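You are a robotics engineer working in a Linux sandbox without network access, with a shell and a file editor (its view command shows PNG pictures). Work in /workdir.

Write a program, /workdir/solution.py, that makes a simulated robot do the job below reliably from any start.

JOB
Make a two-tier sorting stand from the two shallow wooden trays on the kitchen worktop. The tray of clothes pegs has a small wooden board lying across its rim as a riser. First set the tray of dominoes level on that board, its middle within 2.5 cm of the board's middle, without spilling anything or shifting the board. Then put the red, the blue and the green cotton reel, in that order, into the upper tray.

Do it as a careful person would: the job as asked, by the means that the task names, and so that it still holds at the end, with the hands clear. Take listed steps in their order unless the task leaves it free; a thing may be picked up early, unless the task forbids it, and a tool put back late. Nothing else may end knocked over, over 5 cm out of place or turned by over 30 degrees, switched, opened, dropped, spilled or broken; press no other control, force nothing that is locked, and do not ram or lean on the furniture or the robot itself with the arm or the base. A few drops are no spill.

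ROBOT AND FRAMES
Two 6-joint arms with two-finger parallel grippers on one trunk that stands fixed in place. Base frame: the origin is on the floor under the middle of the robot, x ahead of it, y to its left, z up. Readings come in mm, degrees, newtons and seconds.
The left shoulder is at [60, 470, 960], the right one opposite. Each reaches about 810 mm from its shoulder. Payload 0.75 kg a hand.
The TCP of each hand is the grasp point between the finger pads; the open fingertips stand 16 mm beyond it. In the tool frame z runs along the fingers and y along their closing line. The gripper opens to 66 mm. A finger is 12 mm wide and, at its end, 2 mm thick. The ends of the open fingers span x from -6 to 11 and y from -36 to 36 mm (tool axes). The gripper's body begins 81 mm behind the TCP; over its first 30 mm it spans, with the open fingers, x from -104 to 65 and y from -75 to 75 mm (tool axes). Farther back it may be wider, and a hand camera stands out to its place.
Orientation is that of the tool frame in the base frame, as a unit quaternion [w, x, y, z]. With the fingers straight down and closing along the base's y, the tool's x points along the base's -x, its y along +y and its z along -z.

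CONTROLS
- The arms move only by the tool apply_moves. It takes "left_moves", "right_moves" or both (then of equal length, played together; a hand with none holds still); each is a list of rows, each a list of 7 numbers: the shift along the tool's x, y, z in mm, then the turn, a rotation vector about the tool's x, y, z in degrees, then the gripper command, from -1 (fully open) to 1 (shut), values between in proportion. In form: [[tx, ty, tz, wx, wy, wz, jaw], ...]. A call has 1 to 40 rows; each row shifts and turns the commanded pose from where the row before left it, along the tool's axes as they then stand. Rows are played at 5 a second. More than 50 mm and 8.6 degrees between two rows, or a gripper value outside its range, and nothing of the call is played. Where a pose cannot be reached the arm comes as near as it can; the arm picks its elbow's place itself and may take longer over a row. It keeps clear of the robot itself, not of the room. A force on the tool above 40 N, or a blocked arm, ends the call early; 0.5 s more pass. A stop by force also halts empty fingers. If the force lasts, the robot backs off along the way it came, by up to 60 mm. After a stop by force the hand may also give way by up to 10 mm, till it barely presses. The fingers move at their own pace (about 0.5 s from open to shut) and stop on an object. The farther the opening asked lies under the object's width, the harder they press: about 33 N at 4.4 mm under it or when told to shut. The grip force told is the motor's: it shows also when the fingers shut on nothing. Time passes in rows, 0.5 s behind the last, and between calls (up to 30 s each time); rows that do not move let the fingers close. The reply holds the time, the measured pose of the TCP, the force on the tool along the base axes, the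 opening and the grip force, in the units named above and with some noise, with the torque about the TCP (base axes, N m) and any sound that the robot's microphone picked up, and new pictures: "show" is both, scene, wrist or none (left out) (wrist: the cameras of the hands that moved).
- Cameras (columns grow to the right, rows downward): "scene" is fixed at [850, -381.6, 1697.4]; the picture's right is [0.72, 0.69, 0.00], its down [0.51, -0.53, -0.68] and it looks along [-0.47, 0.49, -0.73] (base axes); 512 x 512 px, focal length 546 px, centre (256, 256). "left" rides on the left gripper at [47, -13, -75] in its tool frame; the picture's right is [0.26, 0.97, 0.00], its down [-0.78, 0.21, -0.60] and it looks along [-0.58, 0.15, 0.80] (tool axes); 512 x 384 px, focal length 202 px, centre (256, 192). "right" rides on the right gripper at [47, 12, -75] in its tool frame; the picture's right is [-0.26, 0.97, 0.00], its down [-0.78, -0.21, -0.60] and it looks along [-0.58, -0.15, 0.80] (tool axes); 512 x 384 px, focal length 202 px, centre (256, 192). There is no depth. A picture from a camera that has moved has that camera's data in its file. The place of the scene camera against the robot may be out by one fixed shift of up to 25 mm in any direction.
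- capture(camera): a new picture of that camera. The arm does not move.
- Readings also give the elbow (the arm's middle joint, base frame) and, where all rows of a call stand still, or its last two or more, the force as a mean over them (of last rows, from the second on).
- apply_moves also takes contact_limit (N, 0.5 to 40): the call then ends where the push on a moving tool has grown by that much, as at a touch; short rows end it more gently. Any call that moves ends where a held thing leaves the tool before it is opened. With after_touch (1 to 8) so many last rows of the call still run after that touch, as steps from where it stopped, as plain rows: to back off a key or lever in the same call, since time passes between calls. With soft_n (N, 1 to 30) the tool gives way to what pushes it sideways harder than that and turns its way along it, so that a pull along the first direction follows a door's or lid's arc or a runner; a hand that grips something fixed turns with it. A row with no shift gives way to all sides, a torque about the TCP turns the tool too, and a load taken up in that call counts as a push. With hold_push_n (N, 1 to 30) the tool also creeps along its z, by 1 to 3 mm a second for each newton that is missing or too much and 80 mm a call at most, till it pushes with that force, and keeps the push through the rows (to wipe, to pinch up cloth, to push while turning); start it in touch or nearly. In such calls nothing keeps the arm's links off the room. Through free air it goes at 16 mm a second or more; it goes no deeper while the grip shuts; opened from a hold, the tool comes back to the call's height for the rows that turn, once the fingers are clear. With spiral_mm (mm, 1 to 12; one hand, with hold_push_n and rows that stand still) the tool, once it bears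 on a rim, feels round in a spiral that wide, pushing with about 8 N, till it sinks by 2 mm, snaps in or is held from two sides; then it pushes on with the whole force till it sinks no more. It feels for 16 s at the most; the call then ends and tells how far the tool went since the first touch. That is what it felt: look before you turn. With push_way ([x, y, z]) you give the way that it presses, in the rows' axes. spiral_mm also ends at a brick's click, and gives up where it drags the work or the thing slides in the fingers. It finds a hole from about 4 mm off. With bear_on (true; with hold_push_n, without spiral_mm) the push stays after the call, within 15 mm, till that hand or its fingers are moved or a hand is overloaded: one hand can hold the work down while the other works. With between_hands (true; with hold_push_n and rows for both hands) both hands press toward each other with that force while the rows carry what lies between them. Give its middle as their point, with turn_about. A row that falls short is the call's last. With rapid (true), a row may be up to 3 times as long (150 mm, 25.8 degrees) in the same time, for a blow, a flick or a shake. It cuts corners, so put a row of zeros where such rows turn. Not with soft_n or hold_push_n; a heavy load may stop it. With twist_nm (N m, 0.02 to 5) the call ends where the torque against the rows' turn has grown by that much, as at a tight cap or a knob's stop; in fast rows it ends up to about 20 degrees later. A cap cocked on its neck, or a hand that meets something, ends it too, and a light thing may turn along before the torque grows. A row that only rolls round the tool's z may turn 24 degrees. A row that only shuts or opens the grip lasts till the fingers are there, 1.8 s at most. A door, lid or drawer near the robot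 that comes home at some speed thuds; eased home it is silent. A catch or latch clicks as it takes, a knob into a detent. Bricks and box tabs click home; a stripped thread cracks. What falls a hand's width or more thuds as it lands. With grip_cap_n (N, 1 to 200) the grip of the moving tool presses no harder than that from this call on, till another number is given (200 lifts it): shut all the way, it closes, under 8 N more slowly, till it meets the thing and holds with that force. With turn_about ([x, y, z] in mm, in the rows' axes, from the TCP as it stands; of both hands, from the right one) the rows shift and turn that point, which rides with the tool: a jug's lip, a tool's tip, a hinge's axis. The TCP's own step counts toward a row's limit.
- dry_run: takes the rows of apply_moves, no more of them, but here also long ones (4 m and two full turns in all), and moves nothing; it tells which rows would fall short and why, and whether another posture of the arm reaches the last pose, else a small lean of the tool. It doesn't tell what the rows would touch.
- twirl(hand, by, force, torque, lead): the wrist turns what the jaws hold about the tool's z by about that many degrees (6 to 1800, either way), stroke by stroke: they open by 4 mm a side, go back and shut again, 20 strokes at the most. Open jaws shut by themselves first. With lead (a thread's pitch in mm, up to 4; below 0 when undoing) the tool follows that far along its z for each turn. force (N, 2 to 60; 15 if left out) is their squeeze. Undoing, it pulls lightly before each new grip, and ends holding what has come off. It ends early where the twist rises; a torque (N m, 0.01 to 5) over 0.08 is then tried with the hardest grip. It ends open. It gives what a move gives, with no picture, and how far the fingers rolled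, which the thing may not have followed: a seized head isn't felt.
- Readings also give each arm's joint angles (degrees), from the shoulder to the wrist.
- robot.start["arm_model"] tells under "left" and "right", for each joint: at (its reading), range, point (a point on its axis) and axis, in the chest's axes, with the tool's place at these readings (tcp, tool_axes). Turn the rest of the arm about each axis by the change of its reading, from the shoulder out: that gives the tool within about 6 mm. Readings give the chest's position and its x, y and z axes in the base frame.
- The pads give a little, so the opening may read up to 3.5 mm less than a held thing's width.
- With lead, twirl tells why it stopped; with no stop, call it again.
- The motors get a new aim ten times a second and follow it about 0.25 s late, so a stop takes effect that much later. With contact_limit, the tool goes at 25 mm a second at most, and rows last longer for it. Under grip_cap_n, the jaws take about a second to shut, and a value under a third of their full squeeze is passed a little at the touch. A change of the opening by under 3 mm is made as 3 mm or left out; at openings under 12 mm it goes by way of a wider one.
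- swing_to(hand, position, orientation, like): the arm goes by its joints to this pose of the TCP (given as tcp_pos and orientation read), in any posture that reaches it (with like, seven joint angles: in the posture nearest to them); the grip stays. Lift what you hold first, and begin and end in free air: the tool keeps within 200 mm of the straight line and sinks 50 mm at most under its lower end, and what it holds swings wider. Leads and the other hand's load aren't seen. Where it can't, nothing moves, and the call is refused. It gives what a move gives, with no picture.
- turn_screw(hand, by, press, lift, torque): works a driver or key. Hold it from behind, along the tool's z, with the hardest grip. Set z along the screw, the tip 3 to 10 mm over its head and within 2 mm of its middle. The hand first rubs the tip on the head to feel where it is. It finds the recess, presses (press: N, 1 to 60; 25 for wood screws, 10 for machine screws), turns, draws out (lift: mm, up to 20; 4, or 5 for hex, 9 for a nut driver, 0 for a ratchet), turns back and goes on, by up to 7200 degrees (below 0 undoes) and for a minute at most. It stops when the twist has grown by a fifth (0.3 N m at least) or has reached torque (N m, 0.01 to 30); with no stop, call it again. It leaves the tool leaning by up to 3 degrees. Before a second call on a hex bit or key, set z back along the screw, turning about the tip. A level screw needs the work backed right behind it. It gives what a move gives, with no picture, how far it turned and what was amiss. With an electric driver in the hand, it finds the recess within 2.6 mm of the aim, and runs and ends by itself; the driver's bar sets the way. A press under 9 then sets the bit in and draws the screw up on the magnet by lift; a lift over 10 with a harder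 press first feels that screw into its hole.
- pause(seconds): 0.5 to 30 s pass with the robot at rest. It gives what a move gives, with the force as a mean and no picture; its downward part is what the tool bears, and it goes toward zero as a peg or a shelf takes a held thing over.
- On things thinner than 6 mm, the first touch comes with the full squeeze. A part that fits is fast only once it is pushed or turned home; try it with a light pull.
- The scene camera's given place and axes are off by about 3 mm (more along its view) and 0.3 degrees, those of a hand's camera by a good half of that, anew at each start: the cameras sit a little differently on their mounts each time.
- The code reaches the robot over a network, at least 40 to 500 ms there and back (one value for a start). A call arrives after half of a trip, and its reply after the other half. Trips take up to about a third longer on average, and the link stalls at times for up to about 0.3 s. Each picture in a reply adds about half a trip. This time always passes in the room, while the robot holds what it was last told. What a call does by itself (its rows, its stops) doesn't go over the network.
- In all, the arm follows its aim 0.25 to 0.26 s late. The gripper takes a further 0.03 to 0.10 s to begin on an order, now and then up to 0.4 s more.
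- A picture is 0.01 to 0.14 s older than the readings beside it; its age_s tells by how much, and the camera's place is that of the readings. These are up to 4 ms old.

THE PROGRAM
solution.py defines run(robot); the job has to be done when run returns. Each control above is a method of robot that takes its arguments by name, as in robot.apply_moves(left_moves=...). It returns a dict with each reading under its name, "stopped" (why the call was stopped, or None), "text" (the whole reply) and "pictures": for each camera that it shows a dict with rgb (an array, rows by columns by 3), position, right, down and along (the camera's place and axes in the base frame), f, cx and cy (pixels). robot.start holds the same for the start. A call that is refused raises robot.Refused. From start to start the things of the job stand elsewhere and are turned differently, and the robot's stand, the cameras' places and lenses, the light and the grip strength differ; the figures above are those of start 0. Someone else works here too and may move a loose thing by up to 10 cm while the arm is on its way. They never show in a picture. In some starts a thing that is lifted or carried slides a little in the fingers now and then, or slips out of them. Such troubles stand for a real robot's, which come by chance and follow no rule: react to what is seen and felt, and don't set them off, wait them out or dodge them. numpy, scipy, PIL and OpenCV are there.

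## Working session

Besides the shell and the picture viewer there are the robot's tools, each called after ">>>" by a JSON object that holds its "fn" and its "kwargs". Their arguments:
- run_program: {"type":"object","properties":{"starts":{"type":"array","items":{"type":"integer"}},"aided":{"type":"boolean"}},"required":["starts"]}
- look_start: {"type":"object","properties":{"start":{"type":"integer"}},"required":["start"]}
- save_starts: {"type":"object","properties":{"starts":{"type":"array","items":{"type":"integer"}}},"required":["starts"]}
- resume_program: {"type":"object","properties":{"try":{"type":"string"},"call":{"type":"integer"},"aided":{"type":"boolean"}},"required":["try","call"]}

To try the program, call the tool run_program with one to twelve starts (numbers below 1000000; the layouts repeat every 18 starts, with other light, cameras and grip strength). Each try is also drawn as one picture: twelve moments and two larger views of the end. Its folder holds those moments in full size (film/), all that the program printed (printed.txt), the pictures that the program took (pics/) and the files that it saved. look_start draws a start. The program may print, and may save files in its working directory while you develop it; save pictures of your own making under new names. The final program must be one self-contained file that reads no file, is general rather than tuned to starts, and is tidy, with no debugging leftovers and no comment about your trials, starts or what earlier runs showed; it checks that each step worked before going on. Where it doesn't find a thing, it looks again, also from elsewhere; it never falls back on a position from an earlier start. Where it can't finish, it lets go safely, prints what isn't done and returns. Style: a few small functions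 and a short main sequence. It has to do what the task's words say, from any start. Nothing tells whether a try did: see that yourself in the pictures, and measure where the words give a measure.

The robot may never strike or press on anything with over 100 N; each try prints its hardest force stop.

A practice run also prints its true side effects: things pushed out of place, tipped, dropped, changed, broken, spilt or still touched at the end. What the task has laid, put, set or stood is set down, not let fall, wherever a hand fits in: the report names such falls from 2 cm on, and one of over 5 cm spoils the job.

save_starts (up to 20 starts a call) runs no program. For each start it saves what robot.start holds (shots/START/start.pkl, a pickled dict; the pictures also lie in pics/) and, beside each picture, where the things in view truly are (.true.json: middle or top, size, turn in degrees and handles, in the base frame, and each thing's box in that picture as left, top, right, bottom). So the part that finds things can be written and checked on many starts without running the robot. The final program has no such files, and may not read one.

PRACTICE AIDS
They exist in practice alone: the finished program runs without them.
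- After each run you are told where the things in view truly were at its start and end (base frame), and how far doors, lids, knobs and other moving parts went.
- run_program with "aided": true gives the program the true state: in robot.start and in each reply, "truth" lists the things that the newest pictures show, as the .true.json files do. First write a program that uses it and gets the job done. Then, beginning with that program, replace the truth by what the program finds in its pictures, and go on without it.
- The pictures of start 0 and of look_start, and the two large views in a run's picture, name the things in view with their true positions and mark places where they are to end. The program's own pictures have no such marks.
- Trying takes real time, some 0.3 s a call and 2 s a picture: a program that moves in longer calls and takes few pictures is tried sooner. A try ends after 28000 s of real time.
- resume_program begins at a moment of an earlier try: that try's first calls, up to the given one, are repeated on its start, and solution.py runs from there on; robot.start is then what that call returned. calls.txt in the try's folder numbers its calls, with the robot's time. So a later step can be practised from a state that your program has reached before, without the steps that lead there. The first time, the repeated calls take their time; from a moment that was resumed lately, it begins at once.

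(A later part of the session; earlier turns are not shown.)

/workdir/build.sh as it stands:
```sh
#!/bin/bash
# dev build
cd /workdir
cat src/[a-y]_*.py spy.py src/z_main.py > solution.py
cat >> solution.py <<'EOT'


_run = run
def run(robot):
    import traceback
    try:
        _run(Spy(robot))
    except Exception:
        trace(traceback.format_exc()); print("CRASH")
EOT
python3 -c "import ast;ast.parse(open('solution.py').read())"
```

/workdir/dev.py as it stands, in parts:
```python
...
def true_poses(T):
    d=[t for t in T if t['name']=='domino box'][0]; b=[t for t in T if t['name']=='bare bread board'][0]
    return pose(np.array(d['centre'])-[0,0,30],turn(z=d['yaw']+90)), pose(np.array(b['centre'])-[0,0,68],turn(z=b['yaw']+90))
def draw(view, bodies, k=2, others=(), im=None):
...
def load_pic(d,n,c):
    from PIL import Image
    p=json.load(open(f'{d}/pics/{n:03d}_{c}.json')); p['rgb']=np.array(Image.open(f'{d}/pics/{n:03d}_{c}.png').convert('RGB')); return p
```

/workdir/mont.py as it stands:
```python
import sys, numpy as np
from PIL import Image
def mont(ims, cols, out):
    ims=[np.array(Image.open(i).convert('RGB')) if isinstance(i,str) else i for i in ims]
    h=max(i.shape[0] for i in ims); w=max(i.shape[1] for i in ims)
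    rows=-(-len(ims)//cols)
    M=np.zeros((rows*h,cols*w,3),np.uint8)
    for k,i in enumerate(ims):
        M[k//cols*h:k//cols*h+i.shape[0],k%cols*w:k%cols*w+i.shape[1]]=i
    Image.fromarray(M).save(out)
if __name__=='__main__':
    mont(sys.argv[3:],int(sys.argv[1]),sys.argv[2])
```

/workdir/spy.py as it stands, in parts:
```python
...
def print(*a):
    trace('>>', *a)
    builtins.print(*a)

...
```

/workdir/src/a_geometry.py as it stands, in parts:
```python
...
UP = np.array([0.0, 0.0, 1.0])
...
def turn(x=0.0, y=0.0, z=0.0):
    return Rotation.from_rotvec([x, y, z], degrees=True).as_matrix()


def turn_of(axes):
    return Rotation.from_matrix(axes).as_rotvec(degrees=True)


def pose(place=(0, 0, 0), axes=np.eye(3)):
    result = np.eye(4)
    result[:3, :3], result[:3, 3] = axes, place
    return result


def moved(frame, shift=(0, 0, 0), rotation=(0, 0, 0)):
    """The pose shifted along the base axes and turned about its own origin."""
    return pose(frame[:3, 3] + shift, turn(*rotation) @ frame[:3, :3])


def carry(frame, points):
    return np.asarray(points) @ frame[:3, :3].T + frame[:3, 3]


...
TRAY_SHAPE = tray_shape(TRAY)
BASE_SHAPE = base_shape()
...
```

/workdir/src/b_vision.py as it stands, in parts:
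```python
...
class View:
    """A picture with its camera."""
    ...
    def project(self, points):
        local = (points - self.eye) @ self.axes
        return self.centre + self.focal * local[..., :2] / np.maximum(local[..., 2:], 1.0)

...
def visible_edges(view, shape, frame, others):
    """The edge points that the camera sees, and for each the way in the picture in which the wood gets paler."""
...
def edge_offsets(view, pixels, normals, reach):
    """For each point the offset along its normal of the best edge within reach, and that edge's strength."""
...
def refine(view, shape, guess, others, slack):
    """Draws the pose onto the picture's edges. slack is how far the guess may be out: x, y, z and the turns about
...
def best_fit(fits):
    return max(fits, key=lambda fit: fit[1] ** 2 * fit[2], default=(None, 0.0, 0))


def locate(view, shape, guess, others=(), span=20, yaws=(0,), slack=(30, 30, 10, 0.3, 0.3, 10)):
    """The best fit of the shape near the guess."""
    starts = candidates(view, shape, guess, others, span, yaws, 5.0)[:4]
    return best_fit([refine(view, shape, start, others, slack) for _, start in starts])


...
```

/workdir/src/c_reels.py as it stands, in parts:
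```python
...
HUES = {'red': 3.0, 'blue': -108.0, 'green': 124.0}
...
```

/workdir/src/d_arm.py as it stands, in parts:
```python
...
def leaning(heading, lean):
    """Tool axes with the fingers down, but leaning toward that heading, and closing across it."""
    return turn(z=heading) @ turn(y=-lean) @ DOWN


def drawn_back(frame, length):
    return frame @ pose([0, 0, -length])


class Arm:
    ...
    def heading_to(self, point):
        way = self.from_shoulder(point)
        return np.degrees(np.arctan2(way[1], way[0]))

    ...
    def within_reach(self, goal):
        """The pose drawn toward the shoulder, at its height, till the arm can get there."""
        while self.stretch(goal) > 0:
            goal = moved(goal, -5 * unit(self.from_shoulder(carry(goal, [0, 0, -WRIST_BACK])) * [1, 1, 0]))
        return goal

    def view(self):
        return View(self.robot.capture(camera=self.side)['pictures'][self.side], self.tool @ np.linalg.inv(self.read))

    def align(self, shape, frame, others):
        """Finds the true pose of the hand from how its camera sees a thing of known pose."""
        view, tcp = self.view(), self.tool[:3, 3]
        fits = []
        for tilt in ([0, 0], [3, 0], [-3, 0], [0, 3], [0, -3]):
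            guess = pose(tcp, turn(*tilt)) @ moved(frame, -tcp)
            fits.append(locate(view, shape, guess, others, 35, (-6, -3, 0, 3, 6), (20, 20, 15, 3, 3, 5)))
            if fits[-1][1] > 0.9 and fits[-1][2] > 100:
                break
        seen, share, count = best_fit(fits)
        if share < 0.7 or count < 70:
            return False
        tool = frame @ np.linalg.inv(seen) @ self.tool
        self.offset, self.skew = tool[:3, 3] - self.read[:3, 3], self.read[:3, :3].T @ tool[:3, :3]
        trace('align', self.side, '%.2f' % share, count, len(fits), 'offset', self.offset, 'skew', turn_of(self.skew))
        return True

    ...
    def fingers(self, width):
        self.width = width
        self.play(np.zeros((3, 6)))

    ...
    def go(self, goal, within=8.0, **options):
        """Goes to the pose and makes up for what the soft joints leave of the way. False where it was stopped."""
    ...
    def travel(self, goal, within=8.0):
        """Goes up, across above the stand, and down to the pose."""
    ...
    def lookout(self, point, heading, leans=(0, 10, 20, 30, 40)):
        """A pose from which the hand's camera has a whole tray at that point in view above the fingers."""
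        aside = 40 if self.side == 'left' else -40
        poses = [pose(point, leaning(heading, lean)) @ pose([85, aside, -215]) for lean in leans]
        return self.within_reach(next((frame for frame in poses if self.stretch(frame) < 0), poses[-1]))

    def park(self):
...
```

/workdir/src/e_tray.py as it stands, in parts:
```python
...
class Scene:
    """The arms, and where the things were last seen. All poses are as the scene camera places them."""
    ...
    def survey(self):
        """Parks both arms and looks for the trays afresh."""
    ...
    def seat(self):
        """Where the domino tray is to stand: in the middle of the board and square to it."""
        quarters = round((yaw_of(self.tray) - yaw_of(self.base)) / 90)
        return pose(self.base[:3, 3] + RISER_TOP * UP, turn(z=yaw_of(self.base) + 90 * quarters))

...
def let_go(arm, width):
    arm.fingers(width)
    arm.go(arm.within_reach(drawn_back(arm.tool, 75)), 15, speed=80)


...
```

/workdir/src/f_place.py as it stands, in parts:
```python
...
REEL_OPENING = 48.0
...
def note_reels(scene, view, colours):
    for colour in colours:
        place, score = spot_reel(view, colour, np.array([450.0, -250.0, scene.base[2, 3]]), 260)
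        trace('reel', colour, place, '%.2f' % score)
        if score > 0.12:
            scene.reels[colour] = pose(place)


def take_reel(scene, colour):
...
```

View /workdir/dbg/m.png

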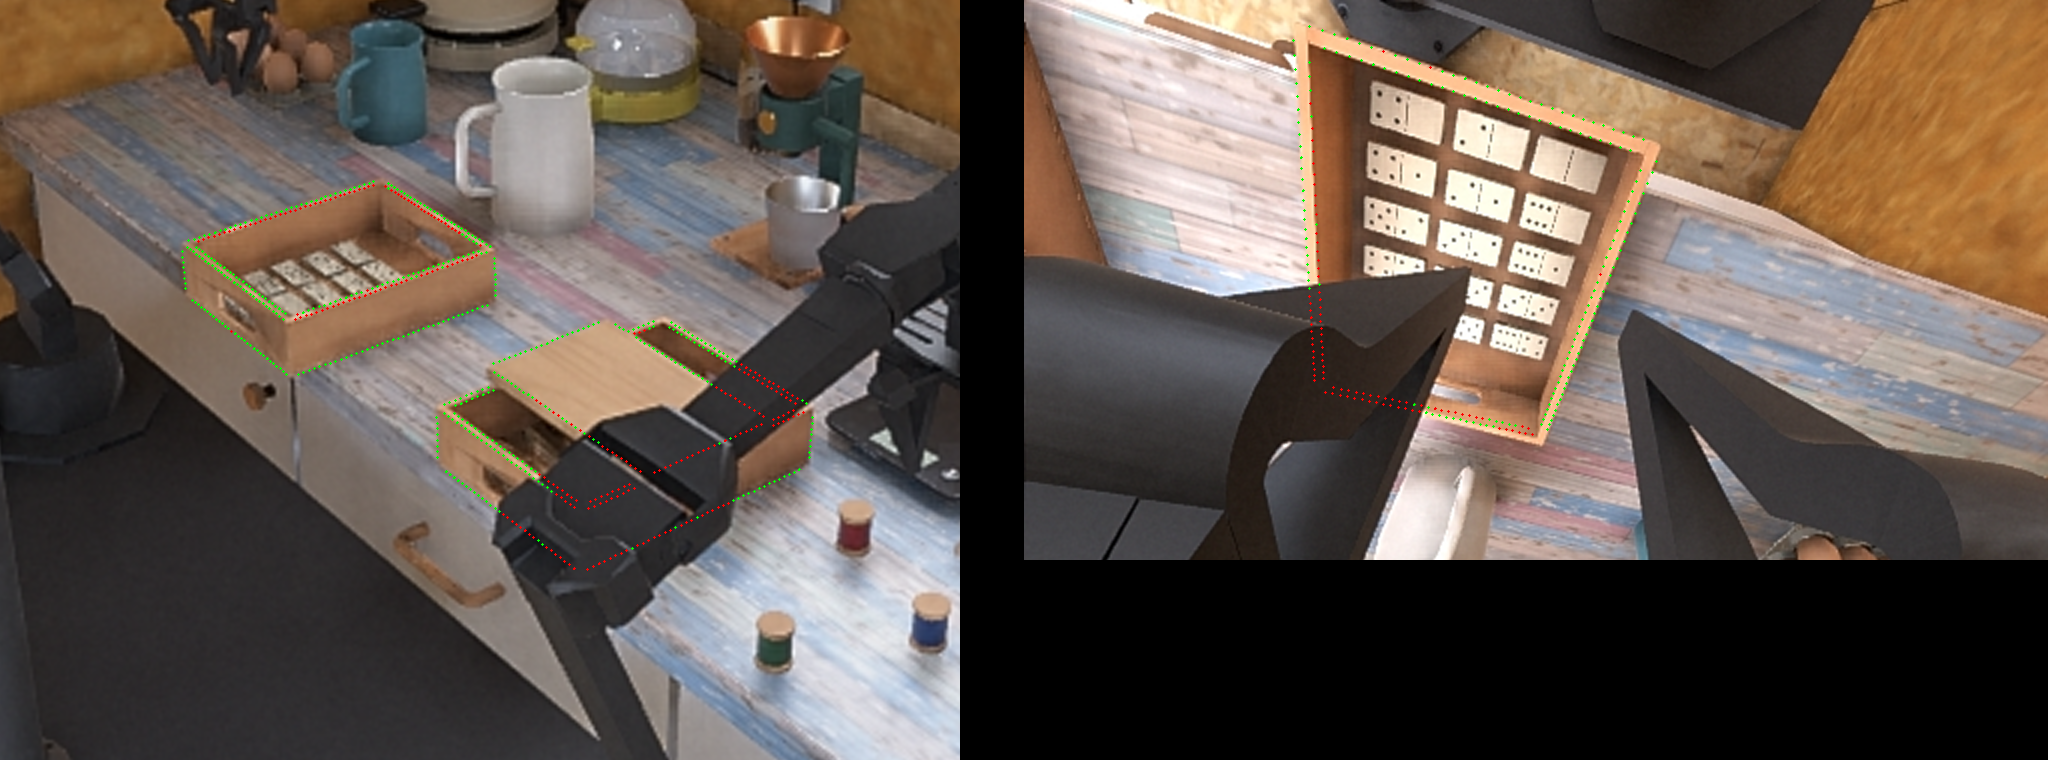

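```bash
cd /workdir && cat > t9.py <<'EOF'
from dev import *
d='runs/008_start10'
Dt=pose([334,373,905]); Bt=pose([370,-30,905])
for n in (7,22):
    w=View(load_pic(d,n,'left'))
    tcp=w.eye; print('eye',tcp)
    for tilt in ([0, 0], [3, 0], [6,0], [-3, 0], [0, 3]):
        guess = pose(tcp, turn(*tilt)) @ moved(Dt, -tcp)
        f=locate(w, TRAY_SHAPE, guess, [(BASE_SHAPE,Bt)], 35, (-6, -3, 0, 3, 6), (20, 20, 15, 3, 3, 5))
        o=[]
        for k in range(4):
            o.append('%s %.2f'%(turn_of(f[0][:3,:3]),f[1]))
            f=refine(w,TRAY_SHAPE,f[0],[],(20, 20, 15, 3, 3, 5))
        print(n,' '.join(o),f[0][:3,3]-Dt[:3,3])
f=f[0]
points,normals=visible_edges(w,TRAY_SHAPE,f,[])
pixels=w.project(carry(f,points)); off,st=edge_offsets(w,pixels,normals,2)
ok=(abs(off)<1)&(st>5)
S=np.array([((w.project(carry(moved(f, d[:3], d[3:]), points)) - pixels) * normals).sum(1) / 0.1 for d in np.eye(6) * 0.1]).T[ok]
print('sd per px',np.sqrt(np.diag(np.linalg.inv(S.T@S))), 'rms',off[ok].std(), off[ok].mean())
for key,sel in [('xo-',points[:,0]==-120),('xi-',points[:,0]==-113),('xo+',points[:,0]==120),('xi+',points[:,0]==113),('yo-',points[:,1]==-100),('yi-',points[:,1]==-93),('yo+',points[:,1]==100),('yi+',points[:,1]==93)]:
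    print(key,np.round(off[sel&(st>5)]*10).astype(int))
EOF
python3 t9.py
```

```text
eye [ 208.   417.4 1228. ]
7 [ 1.1 -1.1 -1. ] 0.80 [ 2.  -1.1 -0.9] 0.82 [ 2.7 -1.  -0.9] 0.83 [ 3.2 -0.8 -0.8] 0.82 [ 0.4 23.3 -3.5]
7 [ 3.5 -0.6 -0.8] 0.82 [ 3.8 -0.6 -0.8] 0.82 [ 3.9 -0.5 -0.8] 0.82 [ 4.  -0.5 -0.8] 0.82 [ 0.1 23.6 -3.3]
7 [ 7.1 -0.5 -0.7] 0.83 [ 7.6 -0.6 -0.7] 0.83 [ 7.9 -0.6 -0.7] 0.83 [ 8.1 -0.5 -0.7] 0.83 [ 0.3 28.3 -8.5]
7 [-2.8 -0.6 -1.1] 0.50 [-2.5 -1.1 -1. ] 0.49 [-2.3 -1.3 -1. ] 0.50 [-2.1 -1.4 -1. ] 0.50 [ 0.8 10.2  0. ]
7 [ 0.5  0.9 -0.8] 0.82 [ 1.7 -0.8 -0.9] 0.79 [ 2.5 -1.  -0.9] 0.83 [ 3.1 -0.8 -0.8] 0.82 [ 0.4 23.3 -3.5]
eye [ 212.5  419.7 1223. ]
22 [ 1.3 -1.  -1.1] 0.83 [ 2.2 -1.  -1.1] 0.85 [ 3.  -0.8 -1. ] 0.86 [ 3.5 -0.6 -1. ] 0.86 [ 0.5 22.9 -3.5]
22 [ 3.7 -0.5 -1. ] 0.86 [ 4.  -0.4 -0.9] 0.85 [ 4.1 -0.4 -0.9] 0.86 [ 4.2 -0.3 -0.9] 0.86 [ 0.3 23.1 -3.4]
22 [ 5.3  0.1 -0.8] 0.86 [ 5.  -0.  -0.9] 0.86 [ 4.7 -0.1 -0.9] 0.86 [ 4.6 -0.2 -0.9] 0.86 [ 0.2 23.3 -3.3]
22 [-2.4 -1.3 -1.3] 0.74 [-1.7 -1.5 -1.2] 0.77 [-0.9 -1.5 -1.2] 0.79 [-0.1 -1.5 -1.2] 0.80 [ 1.5 21.2 -4.3]
22 [ 0.6  0.7 -0.9] 0.84 [ 1.9 -0.8 -1. ] 0.84 [ 2.8 -0.9 -1. ] 0.86 [ 3.4 -0.7 -1. ] 0.86 [ 0.5 22.8 -3.6]
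sd per px [0.3 0.4 0.4 0.7 0.3 0.1] rms 0.25606398525093943 -0.07664467698911981
xo- [-10   1   4  -2  -5  -2  -2  -3  -4  -4  -4  -3  -4  -4  -3   0  -2  -3  -3  -3  -3  -1   3   4  -3  -5  -4   3   5  10  -3]
xi- [-1 -1 -3 -4 -3 -2  0 -1 -1 -2 -1 -1 -2 -2 -1 -1 -1 -2 -3 -2 -1 -1 -2  0 -2  0 -1 -1 -1]
xo+ [-3 -7  0  0  1  1  0  0 -1 -2 -1  1  0 -1 -2 -1 -2 -1]
xi+ [-1 -3 -1]
yo- [  0  -3  -1   3   0   2   0   0  -1  -1   2   3   1   2   3   2   2   3   1   2   3   3   3 -12]
yi- [  4   2   6   2   9  15  -6  16 -10  12  20  -8  13  15  17 -11  14  16   5]
yo+ [-1  1  0  1 -1  0 -1  0  0  0 -1  0 -1 -1 -1 -2 -2  0  0 -1  0  0 -1 -1 -1 -3  0  0  0  1  1  0  0  0  0  0 -1  0]
yi+ [ 1 -3 -3 -3  1  2 -2 -3  1 -6  1 -1 -4  3 -4 -9  6 -4 -7 -4 -1 -1  0 -1  1  3  2 -2 -2  1  1  1 -1 -2 -2 -1]
```

```bash
cd /workdir && cat >> dev.py <<'EOF'
def load_run(d):
    """list of (n, name, kw, reply, picture or None)"""
    log=pickle.load(open(d+'/log.pkl','rb'))
    import os,re
    pics=sorted(f for f in os.listdir(d+'/pics') if f.endswith('.png') and not f.startswith('000'))
    out=[];k=0
    for n,name,kw,r in log:
        p=None
        if name=='capture':
            p=load_pic(d,int(pics[k][:3]),kw['camera']); k+=1
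        out.append((n,name,kw,r,p))
    return out
def reading(r,side):
    w,x,y,z=r[side+'_orientation']
    return pose(r[side+'_tcp_pos'],Rotation.from_quat([x,y,z,w]).as_matrix())
EOF
cat > t10.py <<'EOF'
from dev import *
ims=[]
for s in (0,7,9,10):
    L=load_run('runs/008_start%d'%s); truth={}; skew=None
    for n,name,kw,r,p in L:
        tr=r.get('truth') or []
        for nm in {t['name'] for t in tr}: truth[nm]=[t for t in tr if t['name']==nm]
        if 'right_tcp_pos' in r: read=reading(r,'right'); op=r['right_opening']
        if p is None or kw['camera']!='right': continue
        D,B=true_poses(truth['domino box']+truth['bare bread board'])
        if skew is None:
            w=View(p); tcp=read[:3,3]; fits=[]
            for tilt in ([0, 0], [3, 0], [-3, 0], [0, 3], [0, -3]):
                guess = pose(tcp, turn(*tilt)) @ moved(D, -tcp)
                fits.append(locate(w, TRAY_SHAPE, guess, [(BASE_SHAPE,B)], 35, (-6, -3, 0, 3, 6), (40, 40, 40, 10, 10, 10)))
                tool=D@np.linalg.inv(fits[-1][0])@read
                #print('   ',tool[:3,3]-read[:3,3],turn_of(read[:3,:3].T@tool[:3,:3]),'%.2f %d'%fits[-1][1:])
            f=best_fit(fits); tool=D@np.linalg.inv(f[0])@read
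            offset,skew=tool[:3,3]-read[:3,3],read[:3,:3].T@tool[:3,:3]
            print(s,'lookout',offset,turn_of(skew),'%.2f %d'%f[1:])
        elif 20<op<30 and read[2,3]>1050:
            tool=moved(read,offset)@pose(axes=skew)
            w=View(p,tool@np.linalg.inv(read))
            f=locate(w,TRAY_SHAPE,D,[(BASE_SHAPE,B)],15,(-4,0,4),(30,30,20,5,5,8))
            t2=D@np.linalg.inv(f[0])@tool
            reel=min(truth['cotton reel'],key=lambda t:np.linalg.norm(t['centre']-read[:3,3]))
            print('   hover',t2[:3,3]-read[:3,3],turn_of(read[:3,:3].T@t2[:3,:3]),'%.2f %d'%f[1:],'reel-read',reel['centre']-read[:3,3]+[0,0,10],reel['tilt'])
            ims.append(draw(w,[(TRAY_SHAPE,f[0])],k=1)[:260])
mont(ims,3,'dbg/m.png')
EOF
python3 t10.py
```

```text
0 lookout [-3.4 -2.6  5.2] [-3.9 -1.6 -0.4] 0.79 189
   hover [ 0.9 -1.1  5.8] [-4.  -1.1 -0.9] 0.75 99 reel-read [-4.7 -6.4 12.9] 0
   hover [-8.  10.9  2.9] [-4.6 -1.5 -2.1] 0.38 35 reel-read [ -1.5 -13.5  10.1] 4
7 lookout [ 2.5 -4.2  3.3] [-0.5  0.7 -1. ] 0.88 229
   hover [ 1.8 -5.3  3.7] [-1.2  0.4 -1.1] 0.79 67 reel-read [ 0.9 -3.2  1.9] 0
   hover [ 4.1 -5.4  4.2] [-0.8  0.4 -0.9] 0.66 56 reel-read [-0.2 -4.6  3.3] 1
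   hover [ 1.5 -5.1  3.1] [-0.7  0.4 -1.2] 0.76 62 reel-read [-1.2 -4.7  4.6] 1
9 lookout [ 5.9  0.8 -1.9] [4.1 1.9 2.5] 0.87 224
   hover [ 0.2 -3.3 -2.8] [ 3.4  1.7 -0.4] 0.68 62 reel-read [ -5.5 -10.4   2.5] 5
   hover [ 5.5  0.  -5.5] [ 3.8  1.8 -0.4] 0.52 44 reel-read [ 2.2 -0.4 -6.2] 2
   hover [-0.  -8.6 -1.5] [ 2.7  1.6 -1.5] 0.59 57 reel-read [ 1.1 -1.2 -1.6] 2
10 lookout [ 0.5  8.8 -1. ] [ 0.6 -1.7 -2.5] 0.82 217
   hover [3.4 7.6 0.7] [-1.  -1.9 -3.2] 0.62 52 reel-read [ 3.  16.   2.2] 1
   hover [-0.5  8.6  0.7] [ 0.6 -1.9 -2.7] 0.53 42 reel-read [-1.4 13.8  2.5] 1
   hover [ 4.7 11.4 -1.9] [ 0.5 -2.  -2.8] 0.55 46 reel-read [-0.3 10.3  0.2] 1
```

View /workdir/dbg/m.png

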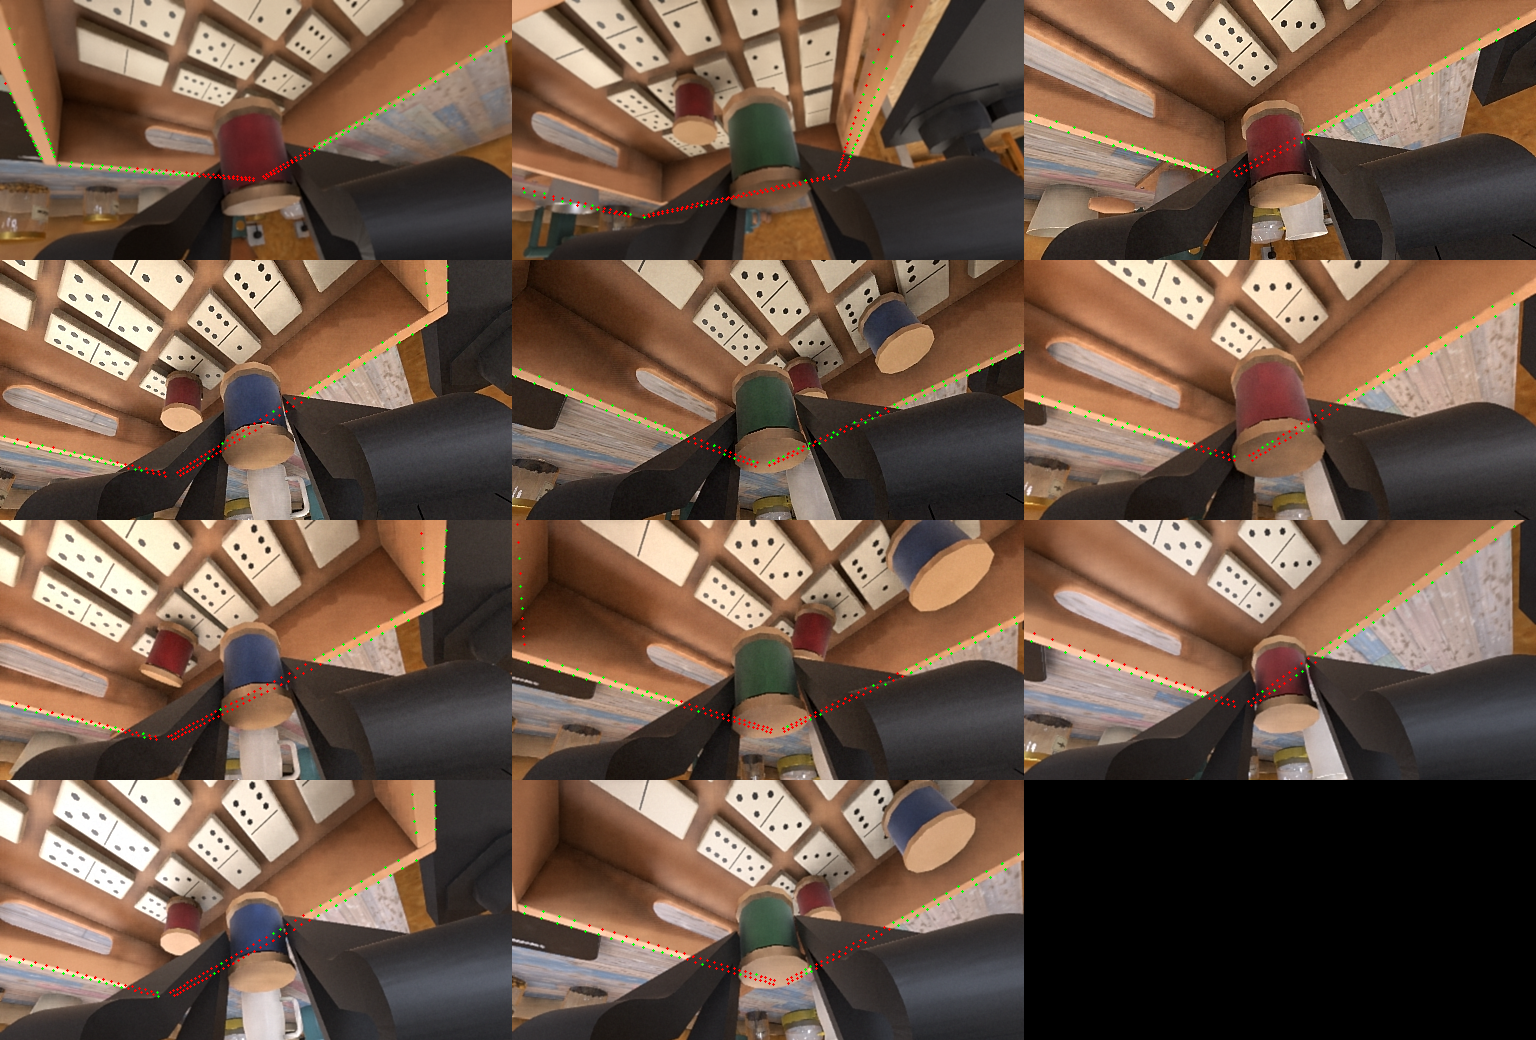

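```bash
cd /workdir && python3 - <<'EOF'
p='/workdir/src/d_arm.py'
s=open(p).read()
s=s.replace("(-6, -3, 0, 3, 6), (20, 20, 15, 3, 3, 5)))","(-6, -3, 0, 3, 6), (40, 40, 40, 12, 12, 12)))")
open(p,'w').write(s)
EOF
cp src/z_main.py z_main_keep.py
cat > src/z_main.py <<'EOF'


def run(robot):
    scene = Scene(robot)
    scene.survey()
    note_reels(scene, scene.view(), HUES)
    arm = scene.right
    arm.travel(arm.lookout(scene.base[:3, 3] + 30 * UP, arm.heading_to(scene.base[:3, 3])), 15)
    arm.align(BASE_SHAPE, scene.base, [(TRAY_SHAPE, scene.tray)])
    scene.tray = scene.seat()
    for colour, h in zip(HUES, (40, 90, 150)):
        if take_reel(scene, colour):
            arm.go(moved(arm.tool, h * UP, 20 * arm.tool[:3, 1]))
            arm.fingers(60)
            robot.pause(seconds=2)
            arm.view()
        else:
            let_go(arm, REEL_OPENING)
    arm.park()
    scene.view()
    for point in ([0, -200, 0], [-60, -330, 0], [120, -280, 0]):
        p = scene.base[:3, 3] + point
        arm.travel(arm.lookout(p, arm.heading_to(p), (20, 30)), 15)
        arm.view()
    for t in list(robot.truth['cotton reel']):
        p = np.array(t['centre']) + arm.offset
        if p[2] > 850:
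            arm.travel(arm.within_reach(drawn_back(pose(p, leaning(arm.heading_to(p), 20)), 85)), 6)
            arm.view()
    arm.park()
EOF
./build.sh
```

```text
(no output)
```

>>> {"fn": "run_program", "kwargs": {"starts": [1,5,16,32], "aided": true}}

```text
start 1: the program ran to its end; ended at 134 s after 82 calls; force stops 0; side effects: reel green1 was dropped, not set down; reel blue1 was dropped, not set down; cotton reel was let fall 5 cm into its place; cotton reel was let fall 8 cm into its place; cotton reel was let fall 88 cm into its place; picture: runs/009_start1/film.png
truly, at the start (base frame, mm): domino box middle [410.0, 255.0, 935.0], turned -90.0 degrees; bare bread board middle [370.0, 20.0, 973.0], turned -90.0 degrees; cotton reel middle [458.0, -181.0, 924.0], turned 116.0 degrees; cotton reel middle [359.0, -334.0, 924.0], turned 151.0 degrees; cotton reel middle [328.0, -262.0, 924.0], turned -168.0 degrees; clothes peg middle [292.0, 62.0, 916.0], turned -85.0 degrees; clothes peg middle [264.0, 62.0, 916.0], turned -95.0 degrees; clothes peg middle [319.0, 63.0, 916.0], turned -96.0 degrees; peg box middle [370.0, 20.0, 935.0], turned -90.0 degrees; clothes peg middle [264.0, -23.0, 916.0], turned -86.0 degrees; clothes peg middle [290.0, -25.0, 916.0], turned -86.0 degrees; 0-4 domino middle [319.0, 200.0, 914.0], turned -90.0 degrees; clothes peg middle [319.0, -25.0, 916.0], turned -94.0 degrees; 1-4 domino middle [353.0, 199.0, 914.0], turned -90.0 degrees; clothes peg middle [434.0, 63.0, 916.0], turned -92.0 degrees; 2-5 domino middle [389.0, 198.0, 914.0], turned -90.0 degrees
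truly, at the end (base frame, mm): domino box middle [410.0, 255.0, 935.0], turned -90.0 degrees; bare bread board middle [370.0, 20.0, 973.0], turned -90.0 degrees; cotton reel middle [412.0, -233.0, 919.0], turned 137.0 degrees; cotton reel middle [333.0, -364.0, 924.0], turned 162.0 degrees; 0-0 domino middle [319.0, 310.0, 914.0], turned -90.0 degrees; 0-6 domino middle [355.0, 311.0, 914.0], turned -90.0 degrees; 1-6 domino middle [389.0, 311.0, 914.0], turned -90.0 degrees; 3-3 domino middle [425.0, 310.0, 914.0], turned -90.0 degrees; 0-2 domino middle [319.0, 256.0, 914.0], turned -90.0 degrees; 1-2 domino middle [355.0, 255.0, 914.0], turned -90.0 degrees; 4-6 domino middle [461.0, 311.0, 914.0], turned -90.0 degrees; 2-3 domino middle [390.0, 254.0, 914.0], turned -90.0 degrees; 3-5 domino middle [426.0, 255.0, 914.0], turned -90.0 degrees; 0-4 domino middle [319.0, 200.0, 914.0], turned -90.0 degrees; water jug middle [586.0, 454.0, 985.0], turned -10.0 degrees; 1-4 domino middle [353.0, 199.0, 914.0], turned -90.0 degrees
truly, parts that move: kitchen scale tare button slides from 0 (shut) to 2 (open) mm: -0 at the start, -0 to -0 on the way, -0 at the end

start 5: the program ran to its end; ended at 28 s after 21 calls; force stops 0; side effects: cotton reel was let fall 3 cm into its place; picture: runs/009_start5/film.png
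truly, at the start (base frame, mm): domino box middle [336.0, 312.0, 935.0], turned -90.0 degrees; bare bread board middle [370.0, -80.0, 973.0], turned -90.0 degrees; cotton reel middle [388.0, -351.0, 924.0], turned -166.0 degrees; cotton reel middle [462.0, -220.0, 924.0], turned -25.0 degrees; cotton reel middle [400.0, -268.0, 924.0], turned -72.0 degrees; clothes peg middle [264.0, -123.0, 916.0], turned -86.0 degrees; clothes peg middle [290.0, -125.0, 916.0], turned -86.0 degrees; clothes peg middle [319.0, -125.0, 916.0], turned -94.0 degrees; clothes peg middle [264.0, -38.0, 916.0], turned -95.0 degrees; clothes peg middle [292.0, -38.0, 916.0], turned -85.0 degrees; peg box middle [370.0, -80.0, 935.0], turned -90.0 degrees; clothes peg middle [319.0, -37.0, 916.0], turned -96.0 degrees; 4-4 domino middle [351.0, 256.0, 914.0], turned -90.0 degrees; 2-5 domino middle [315.0, 255.0, 914.0], turned -90.0 degrees; 0-0 domino middle [387.0, 256.0, 914.0], turned -90.0 degrees; 1-4 domino middle [279.0, 256.0, 914.0], turned -90.0 degrees
truly, at the end (base frame, mm): domino box middle [336.0, 312.0, 935.0], turned -90.0 degrees; bare bread board middle [370.0, -80.0, 973.0], turned -90.0 degrees; cotton reel middle [332.0, -342.0, 919.0], turned -83.0 degrees; cotton reel middle [462.0, -220.0, 924.0], turned -25.0 degrees; cotton reel middle [400.0, -268.0, 924.0], turned -72.0 degrees; teaspoon middle [560.0, -350.0, 909.0], turned -170.0 degrees; kitchen scale tare button middle [564.0, -285.0, 924.0], slid to -0.0 (shut 0.0, open 2.0); mug middle [571.0, -474.0, 948.0], turned -170.0 degrees; clothes peg middle [430.0, -122.0, 916.0], turned -94.0 degrees; clothes peg middle [462.0, -121.0, 916.0], turned -88.0 degrees; clothes peg middle [264.0, -123.0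, 916.0], turned -86.0 degrees; 0-6 domino middle [281.0, 368.0, 914.0], turned -90.0 degrees; 1-6 domino middle [316.0, 368.0, 914.0], turned -90.0 degrees; 0-0 domino middle [245.0, 367.0, 914.0], turned -90.0 degrees; peg box middle [370.0, -80.0, 935.0], turned -90.0 degrees; 3-3 domino middle [351.0, 367.0, 914.0], turned -90.0 degrees
truly, parts that move: kitchen scale tare button slides from 0 (shut) to 2 (open) mm: -0 at the start, -0 to -0 on the way, -0 at the end
CRASH

start 16: the program ran to its end; ended at 98 s after 80 calls; force stops 0; side effects: reel green1 on the floor; reel blue1 was dropped, not set down; cotton reel was let fall 5 cm into its place; cotton reel was let fall 10 cm into its place; picture: runs/009_start16/film.png
truly, at the start (base frame, mm): domino box middle [401.0, 185.0, 935.0], turned -90.0 degrees; bare bread board middle [370.0, -30.0, 973.0], turned -90.0 degrees; cotton reel middle [416.0, -211.0, 924.0], turned -145.0 degrees; cotton reel middle [342.0, -255.0, 924.0], turned -47.0 degrees; cotton reel middle [374.0, -330.0, 924.0], turned 109.0 degrees; clothes peg middle [290.0, -75.0, 916.0], turned -86.0 degrees; clothes peg middle [264.0, -73.0, 916.0], turned -86.0 degrees; clothes peg middle [319.0, -75.0, 916.0], turned -94.0 degrees; peg box middle [370.0, -30.0, 935.0], turned -90.0 degrees; 0-0 domino middle [310.0, 240.0, 914.0], turned -90.0 degrees; 0-6 domino middle [346.0, 241.0, 914.0], turned -90.0 degrees; clothes peg middle [264.0, 12.0, 916.0], turned -95.0 degrees; clothes peg middle [292.0, 12.0, 916.0], turned -85.0 degrees; clothes peg middle [319.0, 13.0, 916.0], turned -96.0 degrees; 1-6 domino middle [380.0, 241.0, 914.0], turned -90.0 degrees; 3-3 domino middle [416.0, 240.0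, 914.0], turned -90.0 degrees
truly, at the end (base frame, mm): domino box middle [401.0, 185.0, 935.0], turned -90.0 degrees; bare bread board middle [370.0, -30.0, 973.0], turned -90.0 degrees; cotton reel middle [384.0, -274.0, 919.0], turned -26.0 degrees; cotton reel middle [320.0, -297.0, 919.0], turned -44.0 degrees; 0-0 domino middle [310.0, 240.0, 914.0], turned -90.0 degrees; 0-6 domino middle [346.0, 241.0, 914.0], turned -90.0 degrees; 1-6 domino middle [380.0, 241.0, 914.0], turned -90.0 degrees; 3-3 domino middle [416.0, 240.0, 914.0], turned -90.0 degrees; water jug middle [586.0, 404.0, 985.0], turned -10.0 degrees; 4-6 domino middle [452.0, 241.0, 914.0], turned -90.0 degrees; 0-2 domino middle [310.0, 186.0, 914.0], turned -90.0 degrees; mug middle [571.0, -423.0, 948.0], turned -170.0 degrees; 1-2 domino middle [346.0, 185.0, 914.0], turned -90.0 degrees; 2-3 domino middle [381.0, 184.0, 914.0], turned -90.0 degrees; teaspoon middle [560.0, -300.0, 909.0], turned -170.0 degrees; 3-5 domino middle [417.0, 185.0, 914.0], turned -90.0 degrees
truly, parts that move: kitchen scale tare button slides from 0 (shut) to 2 (open) mm: -0 at the start, -0 to -0 on the way, -0 at the end; top baking drawer slides from 0 (shut) to 420 (open) mm: 0 at the start, 0 to 0 on the way, 0 at the end

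start 32: the program ran to its end; ended at 115 s after 82 calls; force stops 0; side effects: reel green1 was dropped, not set down; cotton reel was let fall 4 cm into its place; cotton reel was let fall 14 cm into its place; picture: runs/009_start32/film.png
truly, at the start (base frame, mm): domino box middle [333.0, 315.0, 935.0], turned -90.0 degrees; bare bread board middle [370.0, -30.0, 973.0], turned -90.0 degrees; cotton reel middle [457.0, -315.0, 924.0], turned -54.0 degrees; cotton reel middle [353.0, -294.0, 924.0], turned 163.0 degrees; cotton reel middle [301.0, -284.0, 924.0], turned -166.0 degrees; clothes peg middle [347.0, 15.0, 916.0], turned -95.0 degrees; clothes peg middle [319.0, 13.0, 916.0], turned -96.0 degrees; clothes peg middle [292.0, 12.0, 916.0], turned -85.0 degrees; clothes peg middle [264.0, 12.0, 916.0], turned -95.0 degrees; peg box middle [370.0, -30.0, 935.0], turned -90.0 degrees; 4-4 domino middle [348.0, 259.0, 914.0], turned -90.0 degrees; 2-5 domino middle [312.0, 258.0, 914.0], turned -90.0 degrees; 0-0 domino middle [384.0, 259.0, 914.0], turned -90.0 degrees; 1-4 domino middle [276.0, 259.0, 914.0], turned -90.0 degrees; clothes peg middle [319.0, -75.0, 916.0], turned -94.0 degrees; 0-4 domino middle [242.0, 260.0, 914.0], turned -90.0 degrees
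truly, at the end (base frame, mm): domino box middle [333.0, 315.0, 935.0], turned -90.0 degrees; bare bread board middle [370.0, -30.0, 973.0], turned -90.0 degrees; cotton reel middle [414.0, -346.0, 919.0], turned -73.0 degrees; cotton reel middle [258.0, -370.0, 919.0], turned 72.0 degrees; cotton reel middle [417.0, -168.0, 919.0], turned -77.0 degrees; 0-6 domino middle [278.0, 371.0, 914.0], turned -90.0 degrees; 1-6 domino middle [312.0, 371.0, 914.0], turned -90.0 degrees; 0-0 domino middle [242.0, 370.0, 914.0], turned -90.0 degrees; 3-3 domino middle [348.0, 370.0, 914.0], turned -90.0 degrees; 4-6 domino middle [384.0, 371.0, 914.0], turned -90.0 degrees; 1-2 domino middle [278.0, 315.0, 914.0], turned -90.0 degrees; 0-2 domino middle [242.0, 316.0, 914.0], turned -90.0 degrees; 2-3 domino middle [313.0, 314.0, 914.0], turned -90.0 degrees; 3-5 domino middle [349.0, 315.0, 914.0], turned -90.0 degrees; 5-6 domino middle [385.0, 315.0, 914.0], turned -90.0 degrees; 1-4 domino middle [276.0, 259.0, 914.0], turned -90.0 degrees
truly, parts that move: kitchen scale tare button slides from 0 (shut) to 2 (open) mm: -0 at the start, -0 to -0 on the way, -0 at the end
```

```bash
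cd /workdir && cp z_main_keep.py src/z_main.py; grep -vE '^ #|fit' runs/009_start5/trace.txt | tail -22 | cut -c1-150; cat > t11.py <<'EOF'
from dev import *
ims=[]
for s in (1,16,32):
    L=load_run('runs/009_start%d'%s); truth={}
    pics=[(n,kw['camera'],p) for n,name,kw,r,p in L if p is not None]
    k=[i for i,x in enumerate(pics) if x[1]=='scene'][-1]
    tr=[t for n,name,kw,r,p in L for t in (r.get('truth') or []) if t['name']=='cotton reel'][-3:]
    v=View(pics[k][2]); c=v.project(np.array([400.,-280,920])).astype(int)
    im=np.pad(v.rgb.astype(np.uint8),((100,100),(100,100),(0,0)))[c[1]+36:c[1]+164,c[0]+15:c[0]+185]
    ims.append(cv2.resize(im,(512,384),interpolation=cv2.INTER_CUBIC))
    ims+= [pics[k+1][2]['rgb'],pics[k+4][2]['rgb']]
    print(s,[(t['centre'],t['yaw'],t['tilt'],t['size']) for t in tr])
mont(ims,3,'dbg/m.png')
EOF
python3 t11.py
```

```text
reel red [ 401.8 -348.4  907.5] 0.98
reel blue [ 197.2 -482.6  907.5] 0.12
reel green [ 413.4 -266.9  907.5] 0.74
align right 0.95 229 1 offset [15.3  6.7  3.7] skew [-1.2 -0.6 -3. ]
close red [ 402.8 -344.9  907.5] [1.  3.5 0. ] 1.00
closer red [ 403.8 -344.9  907.5] [ 0.9 -0.1 -0. ] 1.00
Traceback (most recent call last):
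  File "solution.py", line 845, in run
    _run(Spy(robot))
    ~~~~^^^^^^^^^^^^
  File "solution.py", line 820, in run
    if take_reel(scene, colour):
       ~~~~~~~~~^^^^^^^^^^^^^^^
  File "solution.py", line 729, in take_reel
    grip = plan_grip(scene, colour)
  File "solution.py", line 709, in plan_grip
    room, grip = best_grip(scene.right, [scene.reels[colour][:3, 3] + REEL_GRIP * UP], lean, bodies)
                                         ~~~~~~~~~~~^^^^^^^^
KeyError: 'blue'

>> CRASH
1 [([333.0, -364.0, 924.0], 162.0, 0, [30.0, 30.0, 38.0]), ([412.0, -233.0, 919.0], 137.0, 90, [30.0, 30.0, 38.0]), ([333.0, -364.0, 924.0], 162.0, 0, [30.0, 30.0, 38.0])]
16 [([320.0, -297.0, 919.0], -44.0, 90, [30.0, 30.0, 38.0]), ([384.0, -274.0, 919.0], -26.0, 90, [30.0, 30.0, 38.0]), ([320.0, -297.0, 919.0], -44.0, 90, [30.0, 30.0, 38.0])]
32 [([414.0, -346.0, 919.0], -73.0, 90, [30.0, 30.0, 38.0]), ([258.0, -370.0, 919.0], 72.0, 90, [30.0, 30.0, 38.0]), ([417.0, -168.0, 919.0], -77.0, 90, [30.0, 30.0, 38.0])]
```

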